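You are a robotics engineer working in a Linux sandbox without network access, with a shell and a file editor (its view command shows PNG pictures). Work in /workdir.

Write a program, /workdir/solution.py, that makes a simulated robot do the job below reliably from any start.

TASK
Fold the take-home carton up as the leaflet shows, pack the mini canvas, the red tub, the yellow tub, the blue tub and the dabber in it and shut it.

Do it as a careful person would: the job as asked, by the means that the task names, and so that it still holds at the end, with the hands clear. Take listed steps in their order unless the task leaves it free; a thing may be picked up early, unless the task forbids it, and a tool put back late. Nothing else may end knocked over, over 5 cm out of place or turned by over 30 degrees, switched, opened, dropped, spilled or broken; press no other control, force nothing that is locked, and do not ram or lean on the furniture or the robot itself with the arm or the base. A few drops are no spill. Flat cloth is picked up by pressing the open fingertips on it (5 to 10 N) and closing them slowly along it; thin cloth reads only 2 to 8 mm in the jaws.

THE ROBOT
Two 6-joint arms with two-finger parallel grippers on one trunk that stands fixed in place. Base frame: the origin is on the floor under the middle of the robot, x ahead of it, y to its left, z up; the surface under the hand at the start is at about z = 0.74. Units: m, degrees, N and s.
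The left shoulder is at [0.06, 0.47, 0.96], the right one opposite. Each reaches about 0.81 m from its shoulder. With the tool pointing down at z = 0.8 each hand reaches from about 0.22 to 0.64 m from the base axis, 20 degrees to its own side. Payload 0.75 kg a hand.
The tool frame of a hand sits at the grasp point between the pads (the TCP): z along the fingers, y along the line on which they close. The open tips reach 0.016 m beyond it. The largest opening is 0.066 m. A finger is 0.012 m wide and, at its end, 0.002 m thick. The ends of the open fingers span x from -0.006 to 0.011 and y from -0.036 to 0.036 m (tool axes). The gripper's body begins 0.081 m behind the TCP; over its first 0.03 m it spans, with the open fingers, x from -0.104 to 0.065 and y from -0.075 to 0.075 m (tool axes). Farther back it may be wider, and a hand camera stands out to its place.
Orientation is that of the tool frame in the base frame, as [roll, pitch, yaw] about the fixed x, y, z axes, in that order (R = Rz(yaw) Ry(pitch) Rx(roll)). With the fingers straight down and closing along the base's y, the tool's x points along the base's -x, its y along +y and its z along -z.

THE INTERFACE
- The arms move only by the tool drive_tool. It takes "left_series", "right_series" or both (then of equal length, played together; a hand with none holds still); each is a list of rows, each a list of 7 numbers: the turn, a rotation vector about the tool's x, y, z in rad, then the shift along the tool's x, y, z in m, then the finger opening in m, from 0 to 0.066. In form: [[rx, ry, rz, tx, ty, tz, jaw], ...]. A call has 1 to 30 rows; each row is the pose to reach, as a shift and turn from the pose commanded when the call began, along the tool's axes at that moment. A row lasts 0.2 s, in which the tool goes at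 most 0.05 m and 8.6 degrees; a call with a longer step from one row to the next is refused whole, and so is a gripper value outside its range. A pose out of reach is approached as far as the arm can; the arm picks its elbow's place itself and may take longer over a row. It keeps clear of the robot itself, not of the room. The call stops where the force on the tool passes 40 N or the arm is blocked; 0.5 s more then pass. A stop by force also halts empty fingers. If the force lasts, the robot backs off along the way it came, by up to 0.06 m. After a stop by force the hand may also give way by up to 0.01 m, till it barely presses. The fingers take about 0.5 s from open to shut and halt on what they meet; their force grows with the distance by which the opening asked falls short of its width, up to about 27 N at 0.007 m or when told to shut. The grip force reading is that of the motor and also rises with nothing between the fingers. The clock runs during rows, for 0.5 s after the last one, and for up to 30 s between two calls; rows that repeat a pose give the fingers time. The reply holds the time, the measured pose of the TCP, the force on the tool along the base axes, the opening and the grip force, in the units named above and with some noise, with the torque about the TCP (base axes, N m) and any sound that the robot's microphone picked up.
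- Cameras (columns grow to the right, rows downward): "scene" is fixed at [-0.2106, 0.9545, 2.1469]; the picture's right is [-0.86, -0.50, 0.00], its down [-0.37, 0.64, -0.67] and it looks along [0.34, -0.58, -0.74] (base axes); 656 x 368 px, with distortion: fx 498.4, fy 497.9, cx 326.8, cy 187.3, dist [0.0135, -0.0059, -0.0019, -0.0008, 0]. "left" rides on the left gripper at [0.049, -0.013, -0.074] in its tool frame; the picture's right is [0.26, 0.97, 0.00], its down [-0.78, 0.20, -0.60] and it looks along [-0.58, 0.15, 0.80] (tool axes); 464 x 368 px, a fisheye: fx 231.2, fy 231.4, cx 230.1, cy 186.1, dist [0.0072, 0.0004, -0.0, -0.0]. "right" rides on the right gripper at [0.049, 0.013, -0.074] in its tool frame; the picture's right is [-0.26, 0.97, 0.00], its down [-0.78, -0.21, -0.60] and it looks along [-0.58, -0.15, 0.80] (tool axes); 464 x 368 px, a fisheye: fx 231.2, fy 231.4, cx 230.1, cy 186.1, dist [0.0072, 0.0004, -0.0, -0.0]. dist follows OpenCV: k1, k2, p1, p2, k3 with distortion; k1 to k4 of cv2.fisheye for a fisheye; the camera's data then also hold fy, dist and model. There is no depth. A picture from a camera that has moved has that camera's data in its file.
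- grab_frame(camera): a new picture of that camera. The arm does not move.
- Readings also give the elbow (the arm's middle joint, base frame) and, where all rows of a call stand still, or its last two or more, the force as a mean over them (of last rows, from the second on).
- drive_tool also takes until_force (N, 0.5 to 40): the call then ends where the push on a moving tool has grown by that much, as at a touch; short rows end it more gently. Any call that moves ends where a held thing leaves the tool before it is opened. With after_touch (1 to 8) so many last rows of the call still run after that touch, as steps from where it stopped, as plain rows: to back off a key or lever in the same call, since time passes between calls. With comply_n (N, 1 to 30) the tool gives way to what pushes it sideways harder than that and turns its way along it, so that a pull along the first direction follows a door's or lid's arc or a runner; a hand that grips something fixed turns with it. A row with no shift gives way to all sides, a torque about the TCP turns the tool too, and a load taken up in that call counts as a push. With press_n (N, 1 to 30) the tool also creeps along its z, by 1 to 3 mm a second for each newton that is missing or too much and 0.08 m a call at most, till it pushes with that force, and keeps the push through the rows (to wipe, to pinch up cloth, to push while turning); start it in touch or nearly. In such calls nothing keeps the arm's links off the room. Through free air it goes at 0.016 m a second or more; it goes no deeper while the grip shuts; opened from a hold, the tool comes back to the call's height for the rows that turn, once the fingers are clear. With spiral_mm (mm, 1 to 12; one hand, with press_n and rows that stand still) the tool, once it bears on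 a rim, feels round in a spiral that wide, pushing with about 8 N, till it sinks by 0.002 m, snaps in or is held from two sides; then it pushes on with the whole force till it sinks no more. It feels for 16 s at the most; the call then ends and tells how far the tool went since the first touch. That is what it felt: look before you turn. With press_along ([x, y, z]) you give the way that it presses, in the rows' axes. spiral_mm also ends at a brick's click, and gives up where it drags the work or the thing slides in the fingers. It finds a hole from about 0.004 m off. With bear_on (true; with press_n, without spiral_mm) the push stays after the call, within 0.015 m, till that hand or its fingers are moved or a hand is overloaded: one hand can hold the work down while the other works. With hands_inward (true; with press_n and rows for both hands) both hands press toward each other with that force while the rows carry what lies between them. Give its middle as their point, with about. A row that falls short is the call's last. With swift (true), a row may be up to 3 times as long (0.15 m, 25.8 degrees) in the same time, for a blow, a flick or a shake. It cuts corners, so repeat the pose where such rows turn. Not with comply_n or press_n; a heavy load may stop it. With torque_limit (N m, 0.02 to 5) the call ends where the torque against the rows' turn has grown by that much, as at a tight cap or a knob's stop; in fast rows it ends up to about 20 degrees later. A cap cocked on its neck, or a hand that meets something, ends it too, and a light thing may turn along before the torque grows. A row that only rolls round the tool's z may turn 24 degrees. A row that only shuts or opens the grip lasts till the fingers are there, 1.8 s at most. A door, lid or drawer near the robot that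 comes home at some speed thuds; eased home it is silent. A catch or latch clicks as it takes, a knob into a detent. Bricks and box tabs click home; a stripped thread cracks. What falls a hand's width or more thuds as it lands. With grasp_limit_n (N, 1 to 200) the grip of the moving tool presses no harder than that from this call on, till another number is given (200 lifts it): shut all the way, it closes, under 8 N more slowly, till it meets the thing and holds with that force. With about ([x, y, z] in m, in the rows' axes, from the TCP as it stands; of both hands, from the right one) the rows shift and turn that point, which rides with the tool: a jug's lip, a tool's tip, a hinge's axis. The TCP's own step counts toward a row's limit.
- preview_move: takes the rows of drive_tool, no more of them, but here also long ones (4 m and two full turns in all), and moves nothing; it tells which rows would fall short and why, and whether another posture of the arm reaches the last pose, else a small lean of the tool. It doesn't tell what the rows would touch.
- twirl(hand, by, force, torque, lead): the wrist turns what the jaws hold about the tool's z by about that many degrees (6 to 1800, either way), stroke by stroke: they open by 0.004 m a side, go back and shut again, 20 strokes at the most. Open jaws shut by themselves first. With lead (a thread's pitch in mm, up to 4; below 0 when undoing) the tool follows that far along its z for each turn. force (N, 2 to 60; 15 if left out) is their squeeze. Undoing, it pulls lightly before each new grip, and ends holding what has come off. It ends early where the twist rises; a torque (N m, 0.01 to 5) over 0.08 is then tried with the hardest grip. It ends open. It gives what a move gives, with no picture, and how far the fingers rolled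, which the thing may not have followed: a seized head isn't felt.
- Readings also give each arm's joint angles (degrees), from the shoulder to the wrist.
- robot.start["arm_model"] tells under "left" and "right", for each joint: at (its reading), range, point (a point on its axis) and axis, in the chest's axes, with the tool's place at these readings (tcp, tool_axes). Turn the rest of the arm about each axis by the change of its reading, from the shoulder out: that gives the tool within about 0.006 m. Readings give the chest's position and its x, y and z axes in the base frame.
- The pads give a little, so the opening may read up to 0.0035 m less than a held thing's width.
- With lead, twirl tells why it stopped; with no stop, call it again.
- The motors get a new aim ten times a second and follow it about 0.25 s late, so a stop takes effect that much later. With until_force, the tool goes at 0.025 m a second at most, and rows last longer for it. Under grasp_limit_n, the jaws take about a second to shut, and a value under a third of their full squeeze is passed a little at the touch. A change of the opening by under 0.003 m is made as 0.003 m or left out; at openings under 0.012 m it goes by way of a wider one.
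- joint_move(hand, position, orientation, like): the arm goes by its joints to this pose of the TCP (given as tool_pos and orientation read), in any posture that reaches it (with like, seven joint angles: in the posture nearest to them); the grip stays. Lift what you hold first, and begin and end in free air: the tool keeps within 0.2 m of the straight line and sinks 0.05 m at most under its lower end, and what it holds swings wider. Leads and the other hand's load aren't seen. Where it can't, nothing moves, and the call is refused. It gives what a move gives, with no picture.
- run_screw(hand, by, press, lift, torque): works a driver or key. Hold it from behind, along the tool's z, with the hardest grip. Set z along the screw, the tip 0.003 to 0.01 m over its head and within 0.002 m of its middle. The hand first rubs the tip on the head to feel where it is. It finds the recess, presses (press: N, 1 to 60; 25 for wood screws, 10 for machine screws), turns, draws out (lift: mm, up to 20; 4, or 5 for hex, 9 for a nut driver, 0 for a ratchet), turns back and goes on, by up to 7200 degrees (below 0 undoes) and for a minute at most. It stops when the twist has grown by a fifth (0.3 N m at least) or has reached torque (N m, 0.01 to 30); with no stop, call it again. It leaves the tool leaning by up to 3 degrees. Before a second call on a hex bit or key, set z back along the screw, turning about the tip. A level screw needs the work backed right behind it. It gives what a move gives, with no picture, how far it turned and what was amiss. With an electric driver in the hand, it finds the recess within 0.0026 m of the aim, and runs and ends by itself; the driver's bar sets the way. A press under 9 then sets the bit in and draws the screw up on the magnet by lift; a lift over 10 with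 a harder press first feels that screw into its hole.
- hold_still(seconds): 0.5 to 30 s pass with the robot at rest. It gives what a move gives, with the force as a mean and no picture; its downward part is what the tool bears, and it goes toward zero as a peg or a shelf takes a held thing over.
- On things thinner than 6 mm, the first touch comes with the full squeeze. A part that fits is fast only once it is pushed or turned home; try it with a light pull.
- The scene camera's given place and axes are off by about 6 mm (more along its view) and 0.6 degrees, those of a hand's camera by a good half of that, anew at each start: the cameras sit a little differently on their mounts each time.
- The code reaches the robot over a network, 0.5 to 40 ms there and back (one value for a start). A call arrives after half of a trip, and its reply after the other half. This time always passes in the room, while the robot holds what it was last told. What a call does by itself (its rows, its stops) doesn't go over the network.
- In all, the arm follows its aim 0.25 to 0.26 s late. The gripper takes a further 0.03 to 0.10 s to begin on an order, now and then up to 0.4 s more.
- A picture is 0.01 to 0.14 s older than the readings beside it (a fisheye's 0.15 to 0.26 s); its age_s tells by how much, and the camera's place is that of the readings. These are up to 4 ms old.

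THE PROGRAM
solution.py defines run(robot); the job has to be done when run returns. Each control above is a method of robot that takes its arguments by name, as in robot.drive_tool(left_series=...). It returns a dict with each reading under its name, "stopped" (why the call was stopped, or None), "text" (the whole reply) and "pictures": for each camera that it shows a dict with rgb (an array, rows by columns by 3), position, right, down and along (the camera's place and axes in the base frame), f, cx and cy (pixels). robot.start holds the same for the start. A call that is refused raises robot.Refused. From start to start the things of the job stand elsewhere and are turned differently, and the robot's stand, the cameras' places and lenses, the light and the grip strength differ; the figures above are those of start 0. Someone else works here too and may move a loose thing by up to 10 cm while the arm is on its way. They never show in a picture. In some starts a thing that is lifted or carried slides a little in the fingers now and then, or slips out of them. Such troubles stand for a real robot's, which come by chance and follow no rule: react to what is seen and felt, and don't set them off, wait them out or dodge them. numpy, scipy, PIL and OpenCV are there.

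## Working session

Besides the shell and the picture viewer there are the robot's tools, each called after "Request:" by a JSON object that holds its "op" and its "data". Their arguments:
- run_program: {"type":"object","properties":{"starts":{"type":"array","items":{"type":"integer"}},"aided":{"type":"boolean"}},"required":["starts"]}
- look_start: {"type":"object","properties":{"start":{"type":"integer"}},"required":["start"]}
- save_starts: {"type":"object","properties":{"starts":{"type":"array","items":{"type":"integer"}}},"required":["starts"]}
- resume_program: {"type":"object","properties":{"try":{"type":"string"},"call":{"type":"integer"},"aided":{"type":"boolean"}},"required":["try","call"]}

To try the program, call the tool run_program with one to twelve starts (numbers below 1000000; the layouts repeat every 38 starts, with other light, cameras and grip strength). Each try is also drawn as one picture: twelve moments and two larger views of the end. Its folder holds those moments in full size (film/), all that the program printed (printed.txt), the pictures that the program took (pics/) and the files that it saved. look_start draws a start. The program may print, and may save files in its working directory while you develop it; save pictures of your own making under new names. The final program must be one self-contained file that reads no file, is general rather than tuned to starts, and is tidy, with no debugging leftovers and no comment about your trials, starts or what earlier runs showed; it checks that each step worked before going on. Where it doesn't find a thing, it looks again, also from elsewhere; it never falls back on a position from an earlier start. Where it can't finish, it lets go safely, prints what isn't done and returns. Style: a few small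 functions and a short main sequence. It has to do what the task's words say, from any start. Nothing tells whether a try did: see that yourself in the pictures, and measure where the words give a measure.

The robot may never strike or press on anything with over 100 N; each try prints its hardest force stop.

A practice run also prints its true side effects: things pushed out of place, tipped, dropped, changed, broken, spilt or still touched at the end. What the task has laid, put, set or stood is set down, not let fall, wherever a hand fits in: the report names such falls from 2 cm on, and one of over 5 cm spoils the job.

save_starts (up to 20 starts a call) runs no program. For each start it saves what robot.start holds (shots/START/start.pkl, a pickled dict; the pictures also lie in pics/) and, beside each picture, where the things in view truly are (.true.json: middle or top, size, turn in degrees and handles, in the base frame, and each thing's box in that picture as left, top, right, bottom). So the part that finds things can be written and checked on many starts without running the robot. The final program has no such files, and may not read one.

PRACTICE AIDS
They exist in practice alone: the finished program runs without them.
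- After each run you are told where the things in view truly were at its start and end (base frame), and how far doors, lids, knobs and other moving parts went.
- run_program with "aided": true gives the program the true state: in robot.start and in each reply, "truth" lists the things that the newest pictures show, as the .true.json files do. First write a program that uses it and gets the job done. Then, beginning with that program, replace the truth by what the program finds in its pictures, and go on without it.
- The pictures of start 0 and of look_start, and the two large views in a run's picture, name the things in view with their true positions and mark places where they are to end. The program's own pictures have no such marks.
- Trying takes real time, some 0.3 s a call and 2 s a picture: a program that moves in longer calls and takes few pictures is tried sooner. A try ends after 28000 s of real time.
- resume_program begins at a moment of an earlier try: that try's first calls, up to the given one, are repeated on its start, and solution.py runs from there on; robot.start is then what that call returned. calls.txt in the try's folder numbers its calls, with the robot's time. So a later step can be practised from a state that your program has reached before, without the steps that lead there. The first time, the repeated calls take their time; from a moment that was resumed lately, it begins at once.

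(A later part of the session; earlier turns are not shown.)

```bash
cd /workdir && cat dev/act4.py
```

```text
BULK = np.array([(0, y, -92, 23) for y in (-56, -28, 0, 28, 56)] + [(-76, 0, -120, 33), (-35, 0, -120, 33), (42, -10, -88, 24), (42, 10, -88, 24), (0, 0, -160, 36), (0, 0, -200, 40)]) / 1000
CREASE_STIFFNESS = 3.5
PARK = {h: pose(aim(-Z, Y), [0.33, 0.33 * k, 0.93]) for h, k in (('left', 1), ('right', -1))}
STILL = np.zeros(3)
SPAN = dict(side=48.5, front=48.2, top=6.8, inner=44.6, back=48., lid=183.2, wing=40.6, flap=38.7)

def other(h): return HANDS[h == 'left']
def raised(T, mm): return pose(T[:3, :3], T[:3, 3] + Z * mm / 1000)
def rest_after(angle): return 0.6 * (angle - 14)
def moment(angle, rest=0.): return CREASE_STIFFNESS * max(0, angle - max(rest, rest_after(angle)))

def reach_of(rig, name):
    """The length in mm and the slope of the line from a crease to the free edge that it carries."""
    angles = rig.belief.angles(); chain = ['front', 'top', 'inner']
    chain = chain[chain.index(name):] if name in chain else [name]
    end = sum(SPAN[n.rstrip('LR')] * np.exp(1j * np.radians(a)) for n, a in zip(chain, np.cumsum([angles[n] for n in chain])))
    return abs(end), np.angle(end, deg=True)

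def comfort(h, T):
    """How many degrees the arm has left to its nearest limit at this pose."""
    q = solve(h, T)[0]
    return min(70 - q[1], (q[2] - 25) / 2, q[4] - 12, 126 - q[4], (175 - abs(q[3])) / 2, (175 - abs(q[5])) / 2)

def balls(h, T):
    """Spheres (centre, radius) that cover a gripper and its forearm."""
    elbow, wrist = chain(h, solve(h, T)[0])[1][2:4]
    return np.vstack([apply(T, BULK[:, :3]), np.linspace(elbow, wrist, 6)[:-1]]), np.r_[BULK[:, 3], [0.04] * 5]

def room(h, T, panels=(), beside=()):
    """The least distance in mm from an arm to the table, the robot's stand, the carton and the other arm."""
    c, r = balls(h, T); gaps = [c[:, 2] - TABLE_Z, np.hypot(np.clip(c[:, 0] - 0.175, 0, 1), np.clip(c[:, 2] - 0.825, 0, 1))]
    for F, (m, k) in zip(panels, HULLS):
        p = apply(inv(F), c); gaps.append(np.hypot(np.clip((p[:, :2] @ m.T - k).max(1), 0, None), p[:, 2]))
    gaps += [(np.linalg.norm(c[:, None] - c2, axis=2) - r2).min(1) - 0.015 for c2, r2 in beside]
    return 1000 * (np.min(gaps, 0) - r).min()

class Stance:
    """A hand astride a crease. Places are in mm: x outward from the crease, y along it, z up from the parent panel."""
    yaw = 0.
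    def __init__(s, rig, hand, name, along, lean, tilt, side):
        s.rig, s.hand, s.name, s.along, s.lean, s.tilt, s.side = rig, hand, name, along, lean, tilt, side
    def locate(s, panels=None):
        parent, point, axis, _ = PANELS[s.name]; out = np.cross(Z, axis)
        F = (s.rig.belief.frames() if panels is None else panels)[NAMES.index(parent)]
        s.frame = F @ pose(np.column_stack([out, np.cross(Z, out), Z]), point + abs(axis) * s.along / 1000 + Z * CARD / 2)
        return s
    def axes(s, tilt=0.): return rot(Z, -np.clip(s.lean, -s.yaw, s.yaw)) @ rot(Y, -s.tilt - tilt) @ rot(X, s.lean) @ aim(-Z, s.side * X)
    def row(s, finger, x, z, gap, tilt=0., push=STILL, y=0., jaw=None):
        """Puts the inner (-1) or outer (1) fingertip at a place; tilt leans the wrist inward."""
        R = s.axes(tilt); corner = TIP + [-0.0049 * np.clip(R[2, 0] * 12, -1, 1), finger * s.side * gap / 2000, 0]
        return s.frame @ pose(R, np.array([x, y, z]) / 1000 - R @ corner), max(0, gap if jaw is None else jaw) / 1000, s.frame[:3, :3] @ push
    def bulge(s, finger, toward, depth, tilt=0.):
        """How far the finger's last stretch stands out from its tip in a direction."""
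        R = s.axes(tilt); foot = 3.7 - 4.9 * np.clip(R[2, 0] * 12, -1, 1)
        hull = [(x - foot, finger * s.side * y, -d) for d in (0, depth) for x in (-1.2 - .346 * d, 8.6 + .209 * d) for y in (.092 * d, 2.2 + .406 * d)]
        return (hull @ R.T @ toward).max()
    def look(s, tag=''):
        s.rig.see(s.hand, tag); s.locate(); return reach_of(s.rig, s.name)[1]
    def approach(s, row, height=40):
        s.rig.travel({s.hand: raised(row[0], height)}, {s.hand: row[1]})
    def enter(s, row):
        s.rig.drive({s.hand: [row]}); s.rig.settle({s.hand: row[0]}, 0.002, 1)

def some(rows, n=6): return [rows[k][0] for k in np.unique(np.linspace(0, len(rows) - 1, n).round().astype(int))]

def choose(rig, name, path, hand, alongs, tilts=(0,), leans=(-30, -18, -8, 8, 18, 30), beside=(), cost=0.12):
    """The stance in which this path leaves the arm the most play; earlier tilts and places are preferred."""
    panels = rig.belief.frames(); best = -np.inf, None; beside = [balls(other(hand), T) for T in beside]
    for along, tilt, lean, side in itertools.product(alongs, tilts, leans, (1, -1)):
        stance = Stance(rig, hand, name, along, lean, tilt, side).locate(panels); poses = some(path(stance))
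        price = cost * abs(lean) + min(2, 20 * cost) * tilts.index(tilt) + abs(along - alongs[0]) / 20 + abs(solve(hand, poses[0])[0] - rig.arm[hand].q).max() / 100
        score = min(15, *(comfort(hand, T) for T in poses)) - price
        if score > best[0]: score = min(score, *(room(hand, T, panels, beside) / 2 - price for T in poses))
        if score > best[0]: best = score, stance
    st = best[1]; print(f' stance {name} {st.hand} along {st.along} lean {st.lean} tilt {st.tilt} side {st.side} score {best[0]:.1f}') #dev
    return best[1]

def rim(length, angle):
    """The outer corner of a flap's free edge."""
    return np.array([length * cosd(angle) + 1.4 * sind(angle), length * sind(angle) - 1.4 - 1.4 * cosd(angle)])

def pair(rig, name, path, hand, alongs, inside, hold=None, offset=0, **ranges):
    """Stances for the working hand and for the one that holds the carton down in line with its push."""
    def holding(along, beside):
        return choose(rig, hold or name, lambda st: [st.row(1, -inside, 0, 0)], other(hand), [along + offset + k for k in (0, -20, 20, -40, 40)],
                      (0, 15, -15, 30, -30, 42, -42), (-42, -30, -15, 0, 15, 30, 42), beside, 0.03)
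    worker = choose(rig, name, path, hand, alongs, beside=[holding(alongs[0], ()).row(1, -inside, 0, 0)[0]], **ranges)
    return worker, Holder(holding(worker.along, some(path(worker))), inside)

class Holder:
    """One hand's fingertips, pressing the carton down on the table."""
    def __init__(s, stance, inside):
        s.stance, s.rig, s.hand, s.inside, s.force = stance, stance.rig, stance.hand, inside, 2.
        s.stance.approach(s.row(), 70); s.stance.look('hold')
        s.rig.drive({s.hand: [s.row(35), s.row(8), s.row(0, s.force)]}, grasp_limit_n=200)
        for _ in range(3):
            more = np.clip(0.6 * (30 - np.linalg.norm(s.rig.arm[s.hand].force)), -3, min(8, 24 - s.force))
            if abs(more) < 1.5: break
            s.force += more; s.rig.drive({s.hand: [s.row(0, s.force)]})
        print(f'  holds {s.force:.1f} reads {s.rig.arm[s.hand].force.round(0)}') #dev
    def row(s, height=0., force=0., push=STILL): return s.stance.row(1, -s.inside, height, 0)[:2] + (-force * Z - 0.55 * push * [1, 1, 0],)
    def lift(s): s.rig.drive({s.hand: [s.row(0, 2), s.row(10), s.row(70)]})
    def work(s, rows, every=99, tag='', **options):
        """Drives the other hand under load, a few rows at a time, and braces the carton against it."""
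        hand = other(s.hand); arm = s.rig.arm[hand]
        every = min(every, OPT.get('every', 99)) #dev
        for k in range(0, len(rows), every):
            if k: arm.catch_up(0.7, 3)
            ok = s.rig.drive({hand: rows[k:k + every], s.hand: [s.row(0, s.force, r[2]) for r in rows[k:k + every]]}, **options)
            if OPT.get('log'): s.rig.snap(hand); s.rig.state(tag, hand, s.hand) #dev
            if not ok: break
        arm.trim[:] = 0
        return ok

def lay_path(st, length, start, top, overlap=11, gap=45):
    """The outer finger takes a raised flap by its edge, over the top and down."""
    def at(angle, load=1., back=0.):
        tilt = -st.tilt * np.clip((angle - 60) / 40, 0, 1)
        if angle < 90:
            x, edge = rim(length, angle); z = max(edge - overlap, -1.3); x += (edge - z) * np.tan(np.radians(st.tilt + tilt - 5))
        else: x, z = rim(length - overlap, angle)
        across = load * moment(angle, start) / np.interp(angle, [70, 100], [length, length - overlap])
        down = load * np.interp(angle, [25, 60, 90, 130, 160], [4, 2, 0.5, 1, 0])
        return st.row(1, x + back, z, gap, tilt, np.array([-across * sind(angle) - down * cosd(angle), 0, across * cosd(angle) - down * sind(angle)]))
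    return [at(start, 0, 8), at(start)] + [at(a) for a in np.linspace(start, top, int((top - start) / 10) + 2)]

def scoop_row(st, length, start, angle, inward=0., down=0., back=0., lift=0.):
    """The outer fingertip against a flap's cut edge, as far below it as when it stood on the table."""
    floor = rim(length, max(0, start))[1] + 2.8; x, z = rim(length, max(0, angle))
    return st.row(1, x + back - floor * .2, z - floor + lift, 62, push=np.array([-inward, 0, -down]))

def scoop(rig, name, hand, alongs, inside, hold=None, firm=6.5, enough=13):
    """Pushes on a flap's cut edge and takes it up by friction, till it stays open far enough for a finger."""
    length, start = reach_of(rig, name); arm = rig.arm[hand]
    st, holder = pair(rig, name, lambda s: [scoop_row(s, length, 0, a) for a in (0, 45)], hand, alongs, inside, hold, tilts=(-7,), leans=(-25, -16, -8, 0, 8, 16, 25), cost=0.3)
    at = lambda *a, **k: scoop_row(st, length, start, *a, **k)
    st.approach(at(start, back=5, lift=5)); start = st.look('scoop'); firm0 = firm
    for attempt in range(8):
        if start > enough: break
        press, st.yaw, firm = rig.pick((3, 9), (0, 6), (firm0 * .75, firm0 * 1.15)) #dev
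        st.enter(at(start, back=5, lift=5)); start = st.look('low'); st.enter(at(start, back=4, lift=4)); push = firm + 2
        holder.work([at(start, 0, 1, 3), at(start, 0, 2, -1), at(start, push, 2), at(start, push, 2)])
        if start < 2:
            push += np.clip(firm - arm.grip, -2, 5); holder.work([at(start, push, press)] * 2)
        g0 = arm.grip #dev
        holder.work([at(start + a, push) for a in (1.5, 3, 5, 7, 9, 12, 15, 18, 22)]); g1 = arm.grip
        if arm.grip > 0.8 or firm < 4: holder.work([at(start + a, push * k) for a, k in ((27, 1), (33, .9), (39, .8), (45, .7))])
        holder.work([at(start + 30, 0, 0, 4), at(start + 20, 0, 0, 14, 3)]); before, start = start, st.look('scooped')
        t = rig.truth['carton']; print(f'SCOOP {st.name} lean {st.lean} yaw {st.yaw} N{press} firm {firm:.1f} F{push:.0f} g{g0} {g1} {before:.1f} -> {start:.1f}', t['centre'][:2], t['yaw']) #dev
    holder.lift()

def lay(rig, name, hand, alongs, top, inside, offset, hold=None):
    """Folds a raised flap right over, so that it springs back to about upright."""
    path = lambda s: lay_path(s, *reach_of(rig, name), top); length = reach_of(rig, name)[0]
    st, holder = pair(rig, name, path, hand, alongs, inside, hold, offset, tilts=(-20, -10, 0))
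    st.approach(path(st)[0]); st.look('lay'); st.enter(path(st)[0]); holder.work(path(st)[1:], 5, 'lay')
    holder.work([st.row(1, -15, length * .7, 45, -st.tilt), st.row(1, 0, length + 20, 45, -st.tilt)]); st.look('laid')
    rig.state('laid', st.hand) #dev
    holder.lift()

def slide(rig, target):
    """Both hands press lightly on the flat blank and carry it over the table."""
    spots = {'left': 190, 'right': -70}
    st = {h: choose(rig, 'sideL', lambda s: [s.row(1, -91, 0, 0)], h, [v], (0, 15, -15), (-42, -30, -15, 15, 30, 42), cost=0.03) for h, v in spots.items()}
    def rows(height, force=0., move=np.eye(4)): return {h: (move @ s.row(1, -91, height, 0)[0], 0, -force * Z) for h, s in st.items()}
    def drive(*steps): return rig.drive({h: [k[h] for k in steps] for h in HANDS}, step=0.01, turn=2.5)
    rig.travel({h: r[0] for h, r in rows(50).items()}, dict.fromkeys(HANDS, 0))
    for s in st.values(): s.look('slide')
    rig.drive({h: [rows(8)[h], rows(0, 8)[h]] for h in HANDS}, grasp_limit_n=200)
    rig.snap('left'); rig.state('pressed', 'left'); rig.state('pressed', 'right') #dev
    move = target @ inv(rig.belief.carton())
    for k in range(2):
        drive(rows(0, 8, move))
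        rig.snap('left'); rig.state('slid', 'left'); rig.state('slid', 'right') #dev
        for h in HANDS: rig.arm[h].catch_up(1, 4)
    for h in HANDS: rig.arm[h].trim[:] = 0
    rig.drive({h: [rows(5, 0, move)[h], rows(50, 0, move)[h]] for h in HANDS})
    rig.snap('left'); rig.state('slid', 'left') #dev

def ear_path(st, end, wall, start, height=24):
    """The inner finger walks an ear round its crease, then the jaws press it flat on the side wall."""
    up, out, on = np.array([cosd(wall), 0, sind(wall)]), np.array([sind(wall), 0, -cosd(wall)]), end * Y
    def at(angle, load=1., gap=None, lift=0.):
        radius = np.interp(angle, [0, 70, 130], [47, 39, 37]); face = cosd(angle) * out + sind(angle) * on
        p = (height + lift) * up + radius * (cosd(angle) * on - sind(angle) * out) + face * (1.4 + st.bulge(-1, -face, 44 - height))
        force = -load * moment(angle, start) / radius * (face if angle < 95 else on * 1.3)
        return st.row(-1, p[0], p[2] - 1.4, gap or min(66, 4 - p @ out + np.interp(angle, [70, 110], [15, 0])), push=force, y=p[1])
    p = height * up - 5 * out; shut = st.row(-1, p[0], p[2] - 1.4, 7, y=-31 * end, jaw=0)
    around = [at(a) for a in np.linspace(start, 135, int((135 - start) / 13) + 2)]
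    return [at(start - 14, 0, 12)] + around, [shut, shut], [at(135, .7), at(110, .3), at(80, 0), at(75, 0, lift=40)]

def fold_ear(rig, name, hand):
    side = 'side' + name[-1]; along = 93.3 * (1 if name[0] == 'b' else -1); end = np.sign(along) * (1 if name[-1] == 'R' else -1)
    path = lambda s: ear_path(s, end, rig.belief.angles()[side], rig.belief.angles()[name])
    st, holder = pair(rig, side, lambda s: sum(path(s)[:2], []), hand, [along], 60, offset=-1.4 * along, tilts=(-15, -8, 0))
    st.approach(path(st)[0][0]); st.look('ear'); around, pinch, back = path(st); st.enter(around[0])
    holder.work(around[1:], 6, name) and holder.work(pinch, tag='pinch', grasp_limit_n=14)
    holder.work(back, tag='back'); st.look('eared')
    rig.state('eared', st.hand) #dev
    holder.lift()
    return rig.belief.angles()[name]

def lip_row(st, finger, wall, lip, overlap, tilt, gap=0., push=(0, 0), back=0.):
    """A fingertip on the outside of the front wall's lip; with the inner one, the outer one is by gap behind the wall."""
    way = lambda a: np.exp(1j * np.radians(a)); face = 90 + tilt + (-5 if finger > 0 else 22)
    edge = SPAN['front'] * way(wall) + SPAN['top'] * way(wall + lip / 2) + (SPAN['inner'] - 1.4j) * way(wall + lip)
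    p = edge - min(overlap, (edge.imag + 1.4) / sind(face)) * way(max(wall + lip, face)) + back
    if finger < 0: gap += (1.4 + (p * way(-wall)).imag) / sind(wall - tilt)
    return st.row(finger, p.real, p.imag - 1.4, gap, tilt, np.array([push[0], 0, push[1]]))

def hoist_path(st, wall, lip):
    """The outer finger takes the lip's edge up and over, which raises the front wall and curls the lip."""
    def at(t, load=1., back=0.):
        w, l = np.interp(t, [0, 1, 1.3], [wall, 72, 75]), np.interp(t, [0, 1, 1.3], [lip, max(lip, 55), 90])
        return lip_row(st, 1, w, l, np.interp(t, [.3, 1], [12, 22]), -25, 60, load * np.array([np.interp(t, [0, 1.3], [-1, -3]), np.interp(t, [0, .4, 1.3], [-1, .5, -1.5])]), back)
    return [at(0, 0, 8)] + [at(t) for t in np.linspace(0, 1.3, 13)], [at(1, .3), lip_row(st, 1, 45, 42, 8, -25, 60), lip_row(st, 1, 33, 36, -15, -25, 60, back=5)]

def roll_path(st, wall, lip):
    """The inner finger turns the lip over, the outer one stands the wall up, and the inner one rolls the lip down inside."""
    over = [lip_row(st, -1, w, l, 22, -38, 22, (-f, -f / 2), back) for w, l, f, back in
            ((wall, lip, 0, 12), (wall, lip, 0, 0), (wall / 2 + 28, lip / 2 + 35, 1, 0), (56, 70, 2, 0), (62, 85, 2.5, 0), (66, 100, 3, 0), (68, 112, 3, 0))]
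    down = [lip_row(st, -1, w, l, np.interp(l, [110, 170], [20, 18]), np.interp(l, [100, 170], [-38, 0]), 0, (np.interp(l, [100, 170], [-4, -8]), np.interp(l, [90, 140], [-2, -6])))
            for w, l in ((68, 112), (78, 108), (86, 104), (90, 110), (90, 125), (90, 140), (90, 155), (90, 170))]
    shut = st.row(-1, -8, 23, 9.5, push=-9 * X, jaw=0)
    return over, down, [shut, shut], [st.row(-1, -18, 25, 30), st.row(-1, -18, 75, 30)]

def front_angles(rig):
    angles = rig.belief.angles(); return angles['front'], angles['top'] + angles['inner']

def roll_front(rig, hand):
    st, holder = pair(rig, 'front', lambda s: hoist_path(s, 0, 10)[0] + sum(roll_path(s, 45, 40), []), hand, [0], 135, leans=(-18, -8, 0, 8))
    if front_angles(rig)[0] < 25:
        st.approach(hoist_path(st, *front_angles(rig))[0][0]); st.look('front'); up, back = hoist_path(st, *front_angles(rig)); st.enter(up[0])
        holder.work(up[1:], 4, 'hoist'); holder.work(back, tag='back'); st.look('hoisted')
    up, over, pinch, back = roll_path(st, *front_angles(rig))
    st.enter((raised(up[0][0], 35), *up[0][1:])); st.enter(up[0])
    holder.work(up[1:], 3, 'up') and holder.work(over, 2, 'over') and holder.work(pinch, tag='pinch', grasp_limit_n=16)
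    holder.work(back, tag='back'); st.look('rolled')
    rig.state('rolled', st.hand) #dev
    holder.lift()
```

```bash
cd /workdir && cat dev/geo1.py dev/model0.py dev/rig1.py dev/lab1.py dev/g5.py
```

```text
import itertools
import time
import cv2
import numpy as np
from scipy.spatial import ConvexHull
from scipy.spatial.transform import Rotation as Rot

HANDS = ('left', 'right')
def unit(v):
    v = np.asarray(v, float); return v / np.linalg.norm(v)
def rot(axis, deg): return cv2.Rodrigues(unit(axis) * np.radians(deg))[0]
def pose(R, p):
    T = np.eye(4); T[:3, :3] = R; T[:3, 3] = p; return T
def inv(T): return pose(T[:3, :3].T, -T[:3, :3].T @ T[:3, 3])
def apply(T, p): return np.asarray(p) @ T[:3, :3].T + T[:3, 3]
def aim(z, y):
    z = unit(z); y = unit(np.asarray(y, float) - z * np.dot(y, z)); return np.column_stack([np.cross(y, z), y, z])
def turn_between(A, B): return Rot.from_matrix(B[:3, :3] @ A[:3, :3].T).as_rotvec()
def sind(a): return np.sin(np.radians(a))
def cosd(a): return np.cos(np.radians(a))
from scipy import ndimage
from scipy.spatial import ConvexHull
TABLE_Z = 0.74
CARD = 0.0028
def _mirror(half): return half + [(-u, v) for u, v in half[::-1]]
def _blank():
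    """name: (parent, point on the crease, crease axis, outline), in mm on the flat blank."""
    P = {'base': (None, (0, 0), (1, 0), _mirror([(91.5, -96.5), (91.5, 96.5)])),
         'front': ('base', (0, -96.5), (-1, 0), _mirror([(93.6, -144.7), (93.6, -96.5)])),
         'top': ('front', (0, -144.7), (-1, 0), _mirror([(89.7, -151.5), (90, -144.7)])),
         'inner': ('top', (0, -151.5), (-1, 0), _mirror([(32.5, -196.1), (35, -199), (66, -199), (68.5, -196.1), (86.6, -196.1), (89.7, -151.5)])),
         'back': ('base', (0, 96.5), (1, 0), _mirror([(92, 96.5), (92, 144.5)])),
         'lid': ('back', (0, 144.5), (1, 0), _mirror([(86.7, 144.5), (86.7, 327.7)])),
         'flap': ('lid', (0, 327.7), (1, 0), _mirror([(81.5, 327.7), (69.5, 366.4)]))}
    for n, s in (('L', -1), ('R', 1)):
        f = lambda pts: [(s * u, v) for u, v in pts][::s]
        P['side' + n] = ('base', (s * 91.5, 0), (0, -s), f([(91.5, -93.3), (140, -93.3), (140, 93.3), (91.5, 93.3)]))
        P['fear' + n] = ('side' + n, (0, -93.3), (-1, 0), f([(95.3, -152), (128, -152), (138.1, -133), (138.1, -93.3), (95.3, -93.3)]))
        P['bear' + n] = ('side' + n, (0, 93.3), (1, 0), f([(95.3, 93.3), (138.1, 93.3), (138.1, 128), (128, 147.1), (95.3, 147.1)]))
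        P['wing' + n] = ('lid', (s * 86.7, 0), (0, -s), f([(86.7, 149.2), (97, 152.4), (107, 160.6), (117, 173.6), (127.3, 193), (127.3, 304.5), (86.7, 320.2)]))
    return {n: (p, np.array([*h, 0]) / 1000 + [0, 0, CARD / 2], np.array([*a, 0.]), np.array(o) / 1000) for n, (p, h, a, o) in P.items()}
PANELS = _blank()
SLOTS = [np.array([(s * 33, -92.1), (s * 69.5, -92.1), (s * 69.5, -87.3), (s * 33, -87.3)][::s]) / 1000 for s in (-1, 1)]

def fold(angles):
    """Each panel's place in the carton's frame at these crease angles."""
    F = {'base': np.eye(4)}
    for n, (parent, h, axis, _) in PANELS.items():
        if parent:
            R = rot(axis, angles.get(n, 0.)); F[n] = F[parent] @ pose(R, h - R @ h)
    return F

def inside(poly, q):
    a, b = poly, np.roll(poly, -1, 0); x, y = q[:, :1], q[:, 1:2]
    cross = ((a[:, 1] > y) != (b[:, 1] > y)) & (x < (b[:, 0] - a[:, 0]) * (y - a[:, 1]) / (b[:, 1] - a[:, 1] + 1e-12) + a[:, 0])
    return cross.sum(1) % 2 == 1

def rim_points(step=0.004):
    """Points on the blank's cut outline: panel, place, outward normal."""
    out = []
    for n, (_, _, _, o) in PANELS.items():
        for a, b in zip(o, np.roll(o, -1, 0)):
            L = np.linalg.norm(b - a); d = (b - a) / L; k = int(L / step)
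            for t in (np.arange(k) + .5) / max(k, 1):
                out.append((n, a + (b - a) * t, np.array([d[1], -d[0]])))
    names, p, nrm = (np.array(x) for x in zip(*out))
    gap = np.ones(len(p))
    for off in (0.006, 0.001):
        for _, _, _, o in PANELS.values(): gap[inside(o, p + off * nrm)] = off
    return names, p, nrm, gap
def finger_outline(gap):
    pts, tan = [], []
    for s in (-1, 1):
        d = np.linspace(2, 50, 20); pts.append(np.c_[-1.18 - .346 * d, s * (gap * 500 + .03 + .092 * d), 16 - d]); tan.append(np.tile([-.346 * s, .092, -s], (20, 1)))
        k = np.linspace(.2, .8, 6); pts.append(np.c_[-1.18 + 9.75 * k, s * (gap * 500 + .03) + 0 * k, 16 + 0 * k]); tan.append(np.tile([-s, 0, 0], (6, 1)))
        d = np.linspace(2, 35, 20); pts.append(np.c_[8.57 + .209 * d, s * (gap * 500 + 2.2 + .406 * d), 16 - d]); tan.append(np.tile([-.209 * s, -.406, s], (20, 1)))
    return np.vstack(pts) / 1000, np.vstack(tan)
def fit_mount(c, M0, gap):
    p, t3 = finger_outline(gap); x = np.zeros(6); prior = np.array([.0035] * 3 + [.005] * 3)
    M = lambda x: pose(Rot.from_rotvec(x[3:]).as_matrix() @ M0[:3, :3], M0[:3, 3] + x[:3])
    for W in [25, 15, 8, 4, 3, 2]:
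        uv = c.project(p, M(x)); t = c.project(p + t3 * 1e-4, M(x)) - uv; t /= np.linalg.norm(t, axis=1)[:, None]; n = -np.c_[t[:, 1], -t[:, 0]]
        g = cv2.GaussianBlur(np.minimum(c.rgb.max(2), 255 if W < 5 else 110).astype(np.float32), (0, 0), 0.7)
        s = np.arange(-W - 1, W + 1.01, .5); q = (uv[:, None] + n[:, None] * s[None, :, None]).astype(np.float32)
        pr = cv2.remap(g, q[..., 0], q[..., 1], cv2.INTER_LINEAR); e0 = np.clip(pr[:, 2:] - pr[:, :-2], 0, None); e = e0 * (pr[:, 1:-1] < 170); s = s[1:-1]
        j = (e * np.exp(-.5 * (s / W) ** 2)).argmax(1); w = (e0 * (abs(np.arange(len(s)) - j[:, None]) <= 3)) ** 2
        tgt = uv + n * ((w * s).sum(1) / (w.sum(1) + 1e-9))[:, None]; ok = e.max(1) > 5
        f = lambda x: ((c.project(p, M(x)) - tgt) * n).sum(1)
        for _ in range(6):
            r = f(x); J = np.stack([(f(x + 1e-5 * e) - r) / 1e-5 for e in np.eye(6)], 1)
            sg = max(.5, W / 4); w = ok / (1 + (r / sg) ** 2) / sg ** 2
            x = x - np.linalg.solve(J.T @ (J * w[:, None]) + np.diag(prior ** -2), J.T @ (w * r) + x / prior ** 2)
    return M(x)

STIFFNESS = np.radians([58, 175, 150, 60, 37, 10])
FRICTION = np.array([.2, .85, .5, .6, .35, .75])
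SAG = np.array([0, -.25, .1, 0, 0, 0])
OPEN = 0.066

def between(A, B, t):
    return turned(A, turn_between(A, B) * t, (B - A)[:3, 3] * t)

class Arm:
    """One arm's readings and commands."""
    def __init__(s, name, reply):
        s.name = name; s.take(reply)
        s.jaw = OPEN; s.restart()
    def take(s, r):
        h = s.name
        s.read = pose(Rot.from_euler('xyz', r[h + '_orientation'], degrees=True).as_matrix(), r[h + '_tool_pos'])
        s.q = joints_of(h, r); s.force = np.array(r[h + '_wrist_force']); s.gap = r[h + '_finger_gap']; s.grip = r[h + '_grasp_force']
    def restart(s):
        s.command = s.goal = s.read; s.aimed = s.q; s.slack = np.zeros(6); s.trim = np.zeros(6); s.push = np.zeros(3)
    def catch_up(s, share=1., most=2):
        """Adds to the next commands what the arm has fallen short by."""
        J = Belief.arm_jacobian(s.name, s.q)[:, :6] * np.array([.1, .1, .1, 1, 1, 1])[:, None]
        short = np.degrees(np.linalg.solve(J.T @ J + 1e-4 * np.eye(6), J.T @ np.r_[.1 * turn_between(s.read, s.goal), (s.goal - s.read)[:3, 3]]))
        s.trim += np.clip(share * short, -most, most); s.aimed = s.aimed - short
    def order(s, T, push):
        """The pose to command so that the soft arm comes to T while it pushes with this force."""
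        q = solve(s.name, T, s.aimed)[0]
        s.slack = np.clip(s.slack + (q - s.aimed) / 0.3, -1, 1); s.aimed = q; s.goal = T; s.push = push
        J = Belief.arm_jacobian(s.name, q)[:, :6]
        e = J @ np.radians(s.slack * FRICTION + SAG + s.trim + J[3:].T @ push / STIFFNESS)
        return turned(T, e[:3], e[3:])

class Rig:
    def __init__(s, robot):
        s.robot = robot; s.arm = {h: Arm(h, robot.start) for h in HANDS}; s.last = robot.start; s.belief = None
        s.mount = {}
        for h, a in s.arm.items():
            cam = Cam(robot.start['pictures'][h]); s.mount[h] = fit_mount(cam, inv(a.read) @ cam.T, a.gap)
    def take(s, reply):
        s.last = reply
        for h, a in s.arm.items():
            q, F = a.q, a.force; a.take(reply); moved = abs(a.q - q).max(); load = np.linalg.norm(a.force - F) * (moved > 0.15)
            sd = np.radians(abs(a.q - q) * .006 + np.array([.05, .05, .07, .2, .2, .2]) * (min(moved / 3, 1) + load / 15))
            if s.belief: s.belief.loosen(Belief.ARM[h], [*sd, *[min(moved, 30) * 2e-5] * 3])
    def tool(s, h): return s.belief.true_tool(h, s.arm[h].read, s.arm[h].q)
    def wanted(s, h): return s.belief.true_tool(h, s.arm[h].goal, s.arm[h].aimed)
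    def as_read(s, h, T, like):
        return s.belief.true_tool(h, T, solve(h, T, like)[0], sign=-1)
    def drive(s, plans, step=0.03, turn=7., **options):
        """plans: for each hand a list of (true pose, opening, push), of equal lengths; passes through them in even rows."""
        knots = {h: [(s.arm[h].goal, s.arm[h].jaw, s.arm[h].push)] + [(s.as_read(h, T, s.arm[h].aimed), j, np.array(f, float)) for T, j, f in P] for h, P in plans.items()}
        rows = {h: [] for h in plans}
        for k in range(len(next(iter(plans.values())))):
            ends = {h: P[k:k + 2] for h, P in knots.items()}
            n = max(max(np.linalg.norm((b[0] - a[0])[:3, 3]) / step, np.degrees(np.linalg.norm(turn_between(a[0], b[0]))) / turn) for a, b in ends.values())
            n = max(1, int(np.ceil(n)))
            for t in np.arange(1, n + 1) / n:
                for h, (a, b) in ends.items():
                    rows[h].append((s.arm[h].order(between(a[0], b[0], t), a[2] + (b[2] - a[2]) * t), a[1] + (b[1] - a[1]) * t))
        return s.send(rows, **options)
    def send(s, rows, **options):
        limit = 3 if options.get('swift') else 1; even = {h: [] for h in rows}
        for k in range(len(next(iter(rows.values())))):
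            ends = {h: (r[k - 1][0] if k else s.arm[h].command, *r[k]) for h, r in rows.items()}
            n = int(max(max(np.linalg.norm((b - a)[:3, 3]) / .049, np.linalg.norm(turn_between(a, b)) / .148) for a, b, _ in ends.values()) / limit) + 1
            for h, (a, b, jaw) in ends.items(): even[h] += [(between(a, b, (i + 1) / n), jaw) for i in range(n)]
        for k in range(0, len(next(iter(even.values()))), 30):
            series = {}
            for h, r in even.items():
                a = s.arm[h]; local = [(inv(a.command) @ T, jaw) for T, jaw in r[k:k + 30]]
                series[h + '_series'] = [[float(v) for v in (*Rot.from_matrix(D[:3, :3]).as_rotvec(), *D[:3, 3], np.clip(jaw, 0, OPEN))] for D, jaw in local]
                a.command, a.jaw = r[k:k + 30][-1]
            s.take(s.robot.drive_tool(**series, **options))
            if s.last['stopped']:
                for h, a in s.arm.items():
                    if h in rows or np.linalg.norm(a.force) < 12 < np.linalg.norm(a.push): a.restart()
                return False
        return True
    def travel(s, goals, jaws=None, height=0.83):
        """Up, across and down through free air."""
        for h in HANDS:
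            near = h not in goals and any(room(h, s.wanted(h), [], [balls(k, T)]) < 25 for k, T in goals.items())
            if near and not s.arm[h].push.any(): goals = {**goals, h: PARK[h]}
        def above(T): return raised(T, max(0, height - apply(T, TIP)[2]) * 1000)
        starts = {h: s.wanted(h) for h in goals}
        far = any(np.linalg.norm((T - starts[h])[:2, 3]) > 0.02 or np.linalg.norm(turn_between(T, starts[h])) > 0.6 for h, T in goals.items())
        s.swing(*([{h: above(T) for h, T in starts.items()}, {h: above(T) for h, T in goals.items()}] if far else []), goals, jaws=jaws)
    def go(s, h, T=None, jaw=None, push=(0, 0, 0), **options):
        return s.drive({h: [(s.wanted(h) if T is None else T, s.arm[h].jaw if jaw is None else jaw, push)]}, **options)
    def swing(s, *stops, jaws=None):
        """Quick moves through free air, turning as the joints would."""
        plans = {h: [] for h in stops[0]}; last = {h: s.wanted(h) for h in plans}
        for k, goals in enumerate(stops):
            ends = {h: (last[h], T, solve(h, last[h])[0], solve(h, T)[0]) for h, T in goals.items()}; last = goals
            n = int(np.ceil(max(max(abs(q1 - q0).max() / 18, np.linalg.norm((B - A)[:3, 3]) / .07, np.linalg.norm(turn_between(A, B)) / .3) for A, B, q0, q1 in ends.values()) - 0.05))
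            for h, (A, B, q0, q1) in ends.items():
                s.arm[h].trim[:] = 0; jaw = (jaws or {}).get(h, s.arm[h].jaw) if k or len(stops) == 1 else s.arm[h].jaw
                plans[h] += [(pose((chain(h, q0 + (q1 - q0) * t)[0] if t < 1 else B)[:3, :3], (A + (B - A) * t)[:3, 3]), jaw, (0, 0, 0)) for t in np.arange(1, n + 1) / max(n, 1)]
        return not any(plans.values()) or s.drive(plans, step=.1, turn=22, swift=True)
    def settle(s, goals, within=0.001, tries=2):
        """Brings hands that are in free air exactly to these poses."""
        for _ in range(tries):
            plans = {}
            for h, T in goals.items():
                a = s.arm[h]; now = s.tool(h)
                if np.linalg.norm(apply(T, TIP) - apply(now, TIP)) < within and np.linalg.norm(turn_between(now, T)) < 15 * within: continue
                a.catch_up(); plans[h] = [(T, a.jaw, a.push)]
            if not plans: return
            s.drive(plans)
    def look(s, h):
        time.sleep(0.25)
        reply = s.robot.grab_frame(camera=h); pic = reply['pictures'][h]; a = s.arm[h]
        if h + '_tool_pos' in reply: s.take(reply)
        share, found = s.belief.update(pic, h, a.read, a.q, s.mount[h])
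        if found > 0.5: s.belief.accept()
        return pic, share, found

TIP = np.array([0.0037, 0, 0.016])
def tip(side=0, gap=0.): return TIP + [0, side * gap / 2, 0]
import builtins, pickle
np.set_printoptions(suppress=True,linewidth=200)
SIM=globals().get('SIM')
if not SIM:
    _LOG=open('log.txt','w')
    def print(*a): builtins.print(*a,file=_LOG); _LOG.flush()
NICE={'left side':'sideL','right side':'sideR','left front ear':'fearL','right front ear':'fearR','left back ear':'bearL','right back ear':'bearR','front wall':'front','wall top':'top','inner wall':'inner','back wall':'back','lid':'lid','lid flap':'flap','left lid wing':'wingL','right lid wing':'wingR'}
class Lab(Rig):
    def __init__(s,robot):
        s.truth={}; s.log=[]; s.moves=[]; s.fresh=set(); super().__init__(robot); s.note(robot.start)
        t=s.truth['carton']; s.belief=Belief(pose(rot(Z,t['yaw']),[*t['centre'][:2],TABLE_Z])); s.aid()
    def note(s,r):
        if r.get('truth'): s.fresh=set()
        for t in r.get('truth') or []:
            n=t['name'].replace('take-home ','').replace('carton ',''); n=NICE.get(n,n); s.truth[n]=t; s.fresh.add(n)
    def take(s,r):
        super().take(r); s.note(r)
        extra=[l for l in r['text'].split('\n') if l and not l.startswith(('left_','right_','clock','chest','stops so far','left joints','right joints'))]
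        if extra or r['stopped']:
            m=' '.join(extra or [r['stopped']]).replace(', approached as far as the arm can','').replace('(the readings are from after the stop)','').replace('the commanded pose is now the measured one','')[:150]; key=''.join(c for c in m if c.isalpha())
            if key!=s.__dict__.get('moan'): print('   !!',s.robot.n,m)
            s.moan=key
    def aid(s,sd=1.):
        """Takes the carton's place and angles from the truth."""
        B=s.belief
        if 'carton' in s.fresh:
            t=s.truth['carton']; B.C0=pose(rot(Z,t['yaw']),[*t['centre'][:2],TABLE_Z]); k=np.radians(t['tilt']+.15)
            for i,d in enumerate([k,k,.006,.0005,.0005,k*.08]): B.reset(i,0,d)
        for n in HINGES:
            if n in s.fresh: B.expect(n,s.truth[n]['now'],sd)
    def see(s,h,tag='',aid=True):
        if aid and not SIM: s.note(s.robot.grab_frame(camera=h)) if False else None
        if aid: s.aid()
        before=pickle.dumps(s.belief); pic,share,found=s.look(h); a=s.arm[h]
        if aid and found>.5: pass
        if not SIM: s.log.append(dict(tag=tag,cam=h,pic=pic,read=a.read,q=a.q,mount=s.mount[h],truth={n:s.truth[n] for n in s.fresh},belief=before,n=s.robot.n)); pickle.dump(s.log,open('log.pkl','wb'))
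        J=Belief.arm_jacobian(h,a.q); e=J@s.belief.x[Belief.ARM[h]]
        msg=f' see {h} {tag} {found:.2f} err {np.degrees(e[:3]).round(1)} {(e[3:]*1000).round(1)}'
        if SIM: msg+=f' off by {((apply(inv(s.belief.carton())@s.tool(h),TIP)-apply(inv(SIM.body("base"))@SIM.body(h),TIP))*1000).round(1)}'
        print(msg)
    def pick(s,*opts):
        s.rng=s.__dict__.get('rng') or np.random.default_rng(int(s.mount['left'][0,3]*1e7)); return [o[s.rng.integers(len(o))] for o in opts]
    def snap(s,cam,tag=''):
        r=s.robot.grab_frame(camera=cam); s.note(r)
        if not SIM: s.log.append(dict(tag=tag,cam=cam,pic=r['pictures'][cam])); pickle.dump(s.log,open('log.pkl','wb'))
    def state(s,tag,*hands,view=None):
        t=s.truth['carton']; C=pose(rot(Z,t['yaw']),[*t['centre'][:2],TABLE_Z]); out=f"#{s.robot.n} {tag} t={s.last['clock']:.1f}"
        said=s.__dict__.setdefault('said',{})
        for h in hands:
            a=s.arm[h]
            if h!=hands[0]: out+=f' | hold {np.linalg.norm(a.force):.0f}'; continue
            out+=f" | {h[0]} {(apply(inv(C)@s.tool(h),TIP)*1000).round(0)} e{(C[:3,:3].T@(a.read-a.goal)[:3,3]*1000).round(0)} F{(C[:3,:3].T@a.force).round(0)} gap {a.gap*1000:.1f}/{a.grip:.0f}"
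        out+=' | '+' '.join(f"{n}={s.truth[n]['now']:.0f}" for n in HINGES if n in s.fresh and abs(s.truth[n]['now']-said.get(n,0))>1.6)+f" | {t['centre']} {t['yaw']} {t['tilt']}"
        said.update({n:s.truth[n]['now'] for n in HINGES if n in s.fresh and abs(s.truth[n]['now']-said.get(n,0))>1.6})
        print(out.replace('. ',' ').replace('.]',']').replace('  ',' ').replace('[ ','['))
        if SIM:
            print('      ',' '.join(w for w in SIM.touch().split() if not (len(hands)>1 and w.startswith(hands[1][0]+':') and ('>base' in w or '>lid' in w))),*[f'q{h[0]}{s.arm[h].q.round(0).astype(int).tolist()}' for h in hands if abs(s.arm[h].q[4])<15 or s.arm[h].q[1]>64 or abs(s.arm[h].q[[3,5]]).max()>165],SIM.hits or ''); SIM.hits={}
            if view is not False: SIM.view(**{**VIEW,**OPT.get('view',{}),**(view or {})},tag=tag)
VIEW=dict(az=-100,el=15,width=.45)
class Counted:
    """Counts calls and keeps the rig's state before each, for resuming."""
    def __init__(s,robot,n=0): s._r=robot; s.n=n; s.start=robot.start; s.Refused=robot.Refused; s.rig=None; s.states={}
    def keep(s):
        if s.rig: s.states[s.n]=pickle.dumps(_plain(s.rig))
    def save(s): pickle.dump(s.states,open('states.pkl','wb'))
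    def __getattr__(s,name):
        def call(**kw):
            s.n+=1; return getattr(s._r,name)(**kw)
        return call
def _plain(g):
    d={k:v for k,v in g.__dict__.items() if k not in('robot','log','arm','belief','last')}
    d['last']={k:v for k,v in g.last.items() if k!='pictures'}; d['arm']={h:a.__dict__ for h,a in g.arm.items()}
    d['belief']={k:v for k,v in g.belief.__dict__.items() if k not in('debug','fit')}
    return d
Belief.__reduce__=lambda s:(dict,([(k,v) for k,v in s.__dict__.items() if k not in('debug','fit')],))
def _revive(cls,d): o=cls.__new__(cls); o.__dict__.update(d); return o
def mark(g,tag):
    g.robot.keep(); print(f'== mark {g.robot.n} {tag}')
    if not SIM: g.robot.save()
def run(robot):
    st=globals().get('RESUME'); r=Counted(robot,st[0] if st else 0)
    if st and st[1]:
        d=pickle.loads(st[1]); g=_revive(Lab,d); g.arm={h:_revive(Arm,a) for h,a in d['arm'].items()}; g.belief=_revive(Belief,d['belief']); g.robot=r; g.log=[]
    elif st:
        g=Lab.__new__(Lab); g.truth={}; g.log=[]; g.fresh=set(); g.robot=r; g.arm={h:Arm(h,robot.start) for h in HANDS}; g.last=robot.start; g.mount={h:np.array(m) for h,m in st[2].items()}
        g.note(r.grab_frame(camera='scene')); g.belief=Belief(np.eye(4)); g.aid()
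    else: g=Lab(r)
    r.rig=g
    try: main(g)
    except Exception:
        import traceback; print(traceback.format_exc())
    mark(g,'end'); return g
def main(g):
    A=lambda n:g.belief.angles()[n]
    def need(n,lo):
        g.aid(); assert A(n)>lo,(n,A(n)); mark(g,n)
        if OPT.get('upto')==n and lo>20: raise KeyboardInterrupt
    try:
        if not hasattr(g,'begun'):
            g.begun=1; g.swing(PARK)
            if not OPT.get('fixed'): slide(g,pose(np.eye(3),[*OPT.get('to',(.39,-.075)),TABLE_Z])); need('lid',-5)
        for n,hand in (('sideR','right'),('sideL','right')):
            if A(n)<13: scoop(g,n,hand,[-20,-40,-60,0],115); need(n,10)
            for _ in range(2):
                if A(n)<66: lay(g,n,hand,[-40,-60],140,91,80); need(n,40)
        for n,hand in (('fearL','right'),('fearR','right'),('bearL','left'),('bearR','left')):
            OPT['log']=1
            if A(n)<60: fold_ear(g,n,hand); need(n,70)
        OPT['log']=0
        if reach_of(g,'top')[1]<2.5: scoop(g,'top','right',[0,-50,50],135,'front',2.5,2.5); need('top',-5)
        OPT['log']=1
        if A('front')<80: roll_front(g,'right'); need('front',80)
        OPT['log']=0
        for n,alongs,inside in (('wingR',[215,235],110),('wingL',[215,235],110),('flap',[0,-30,30],150)):
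            if A(n)<13: scoop(g,n,'left',alongs,inside); need(n,10)
            if A(n)<60: lay(g,n,'left',[270,285] if n!='flap' else alongs,165,86 if n!='flap' else inside,-90 if n!='flap' else 0); need(n,60)
    except KeyboardInterrupt: pass
```

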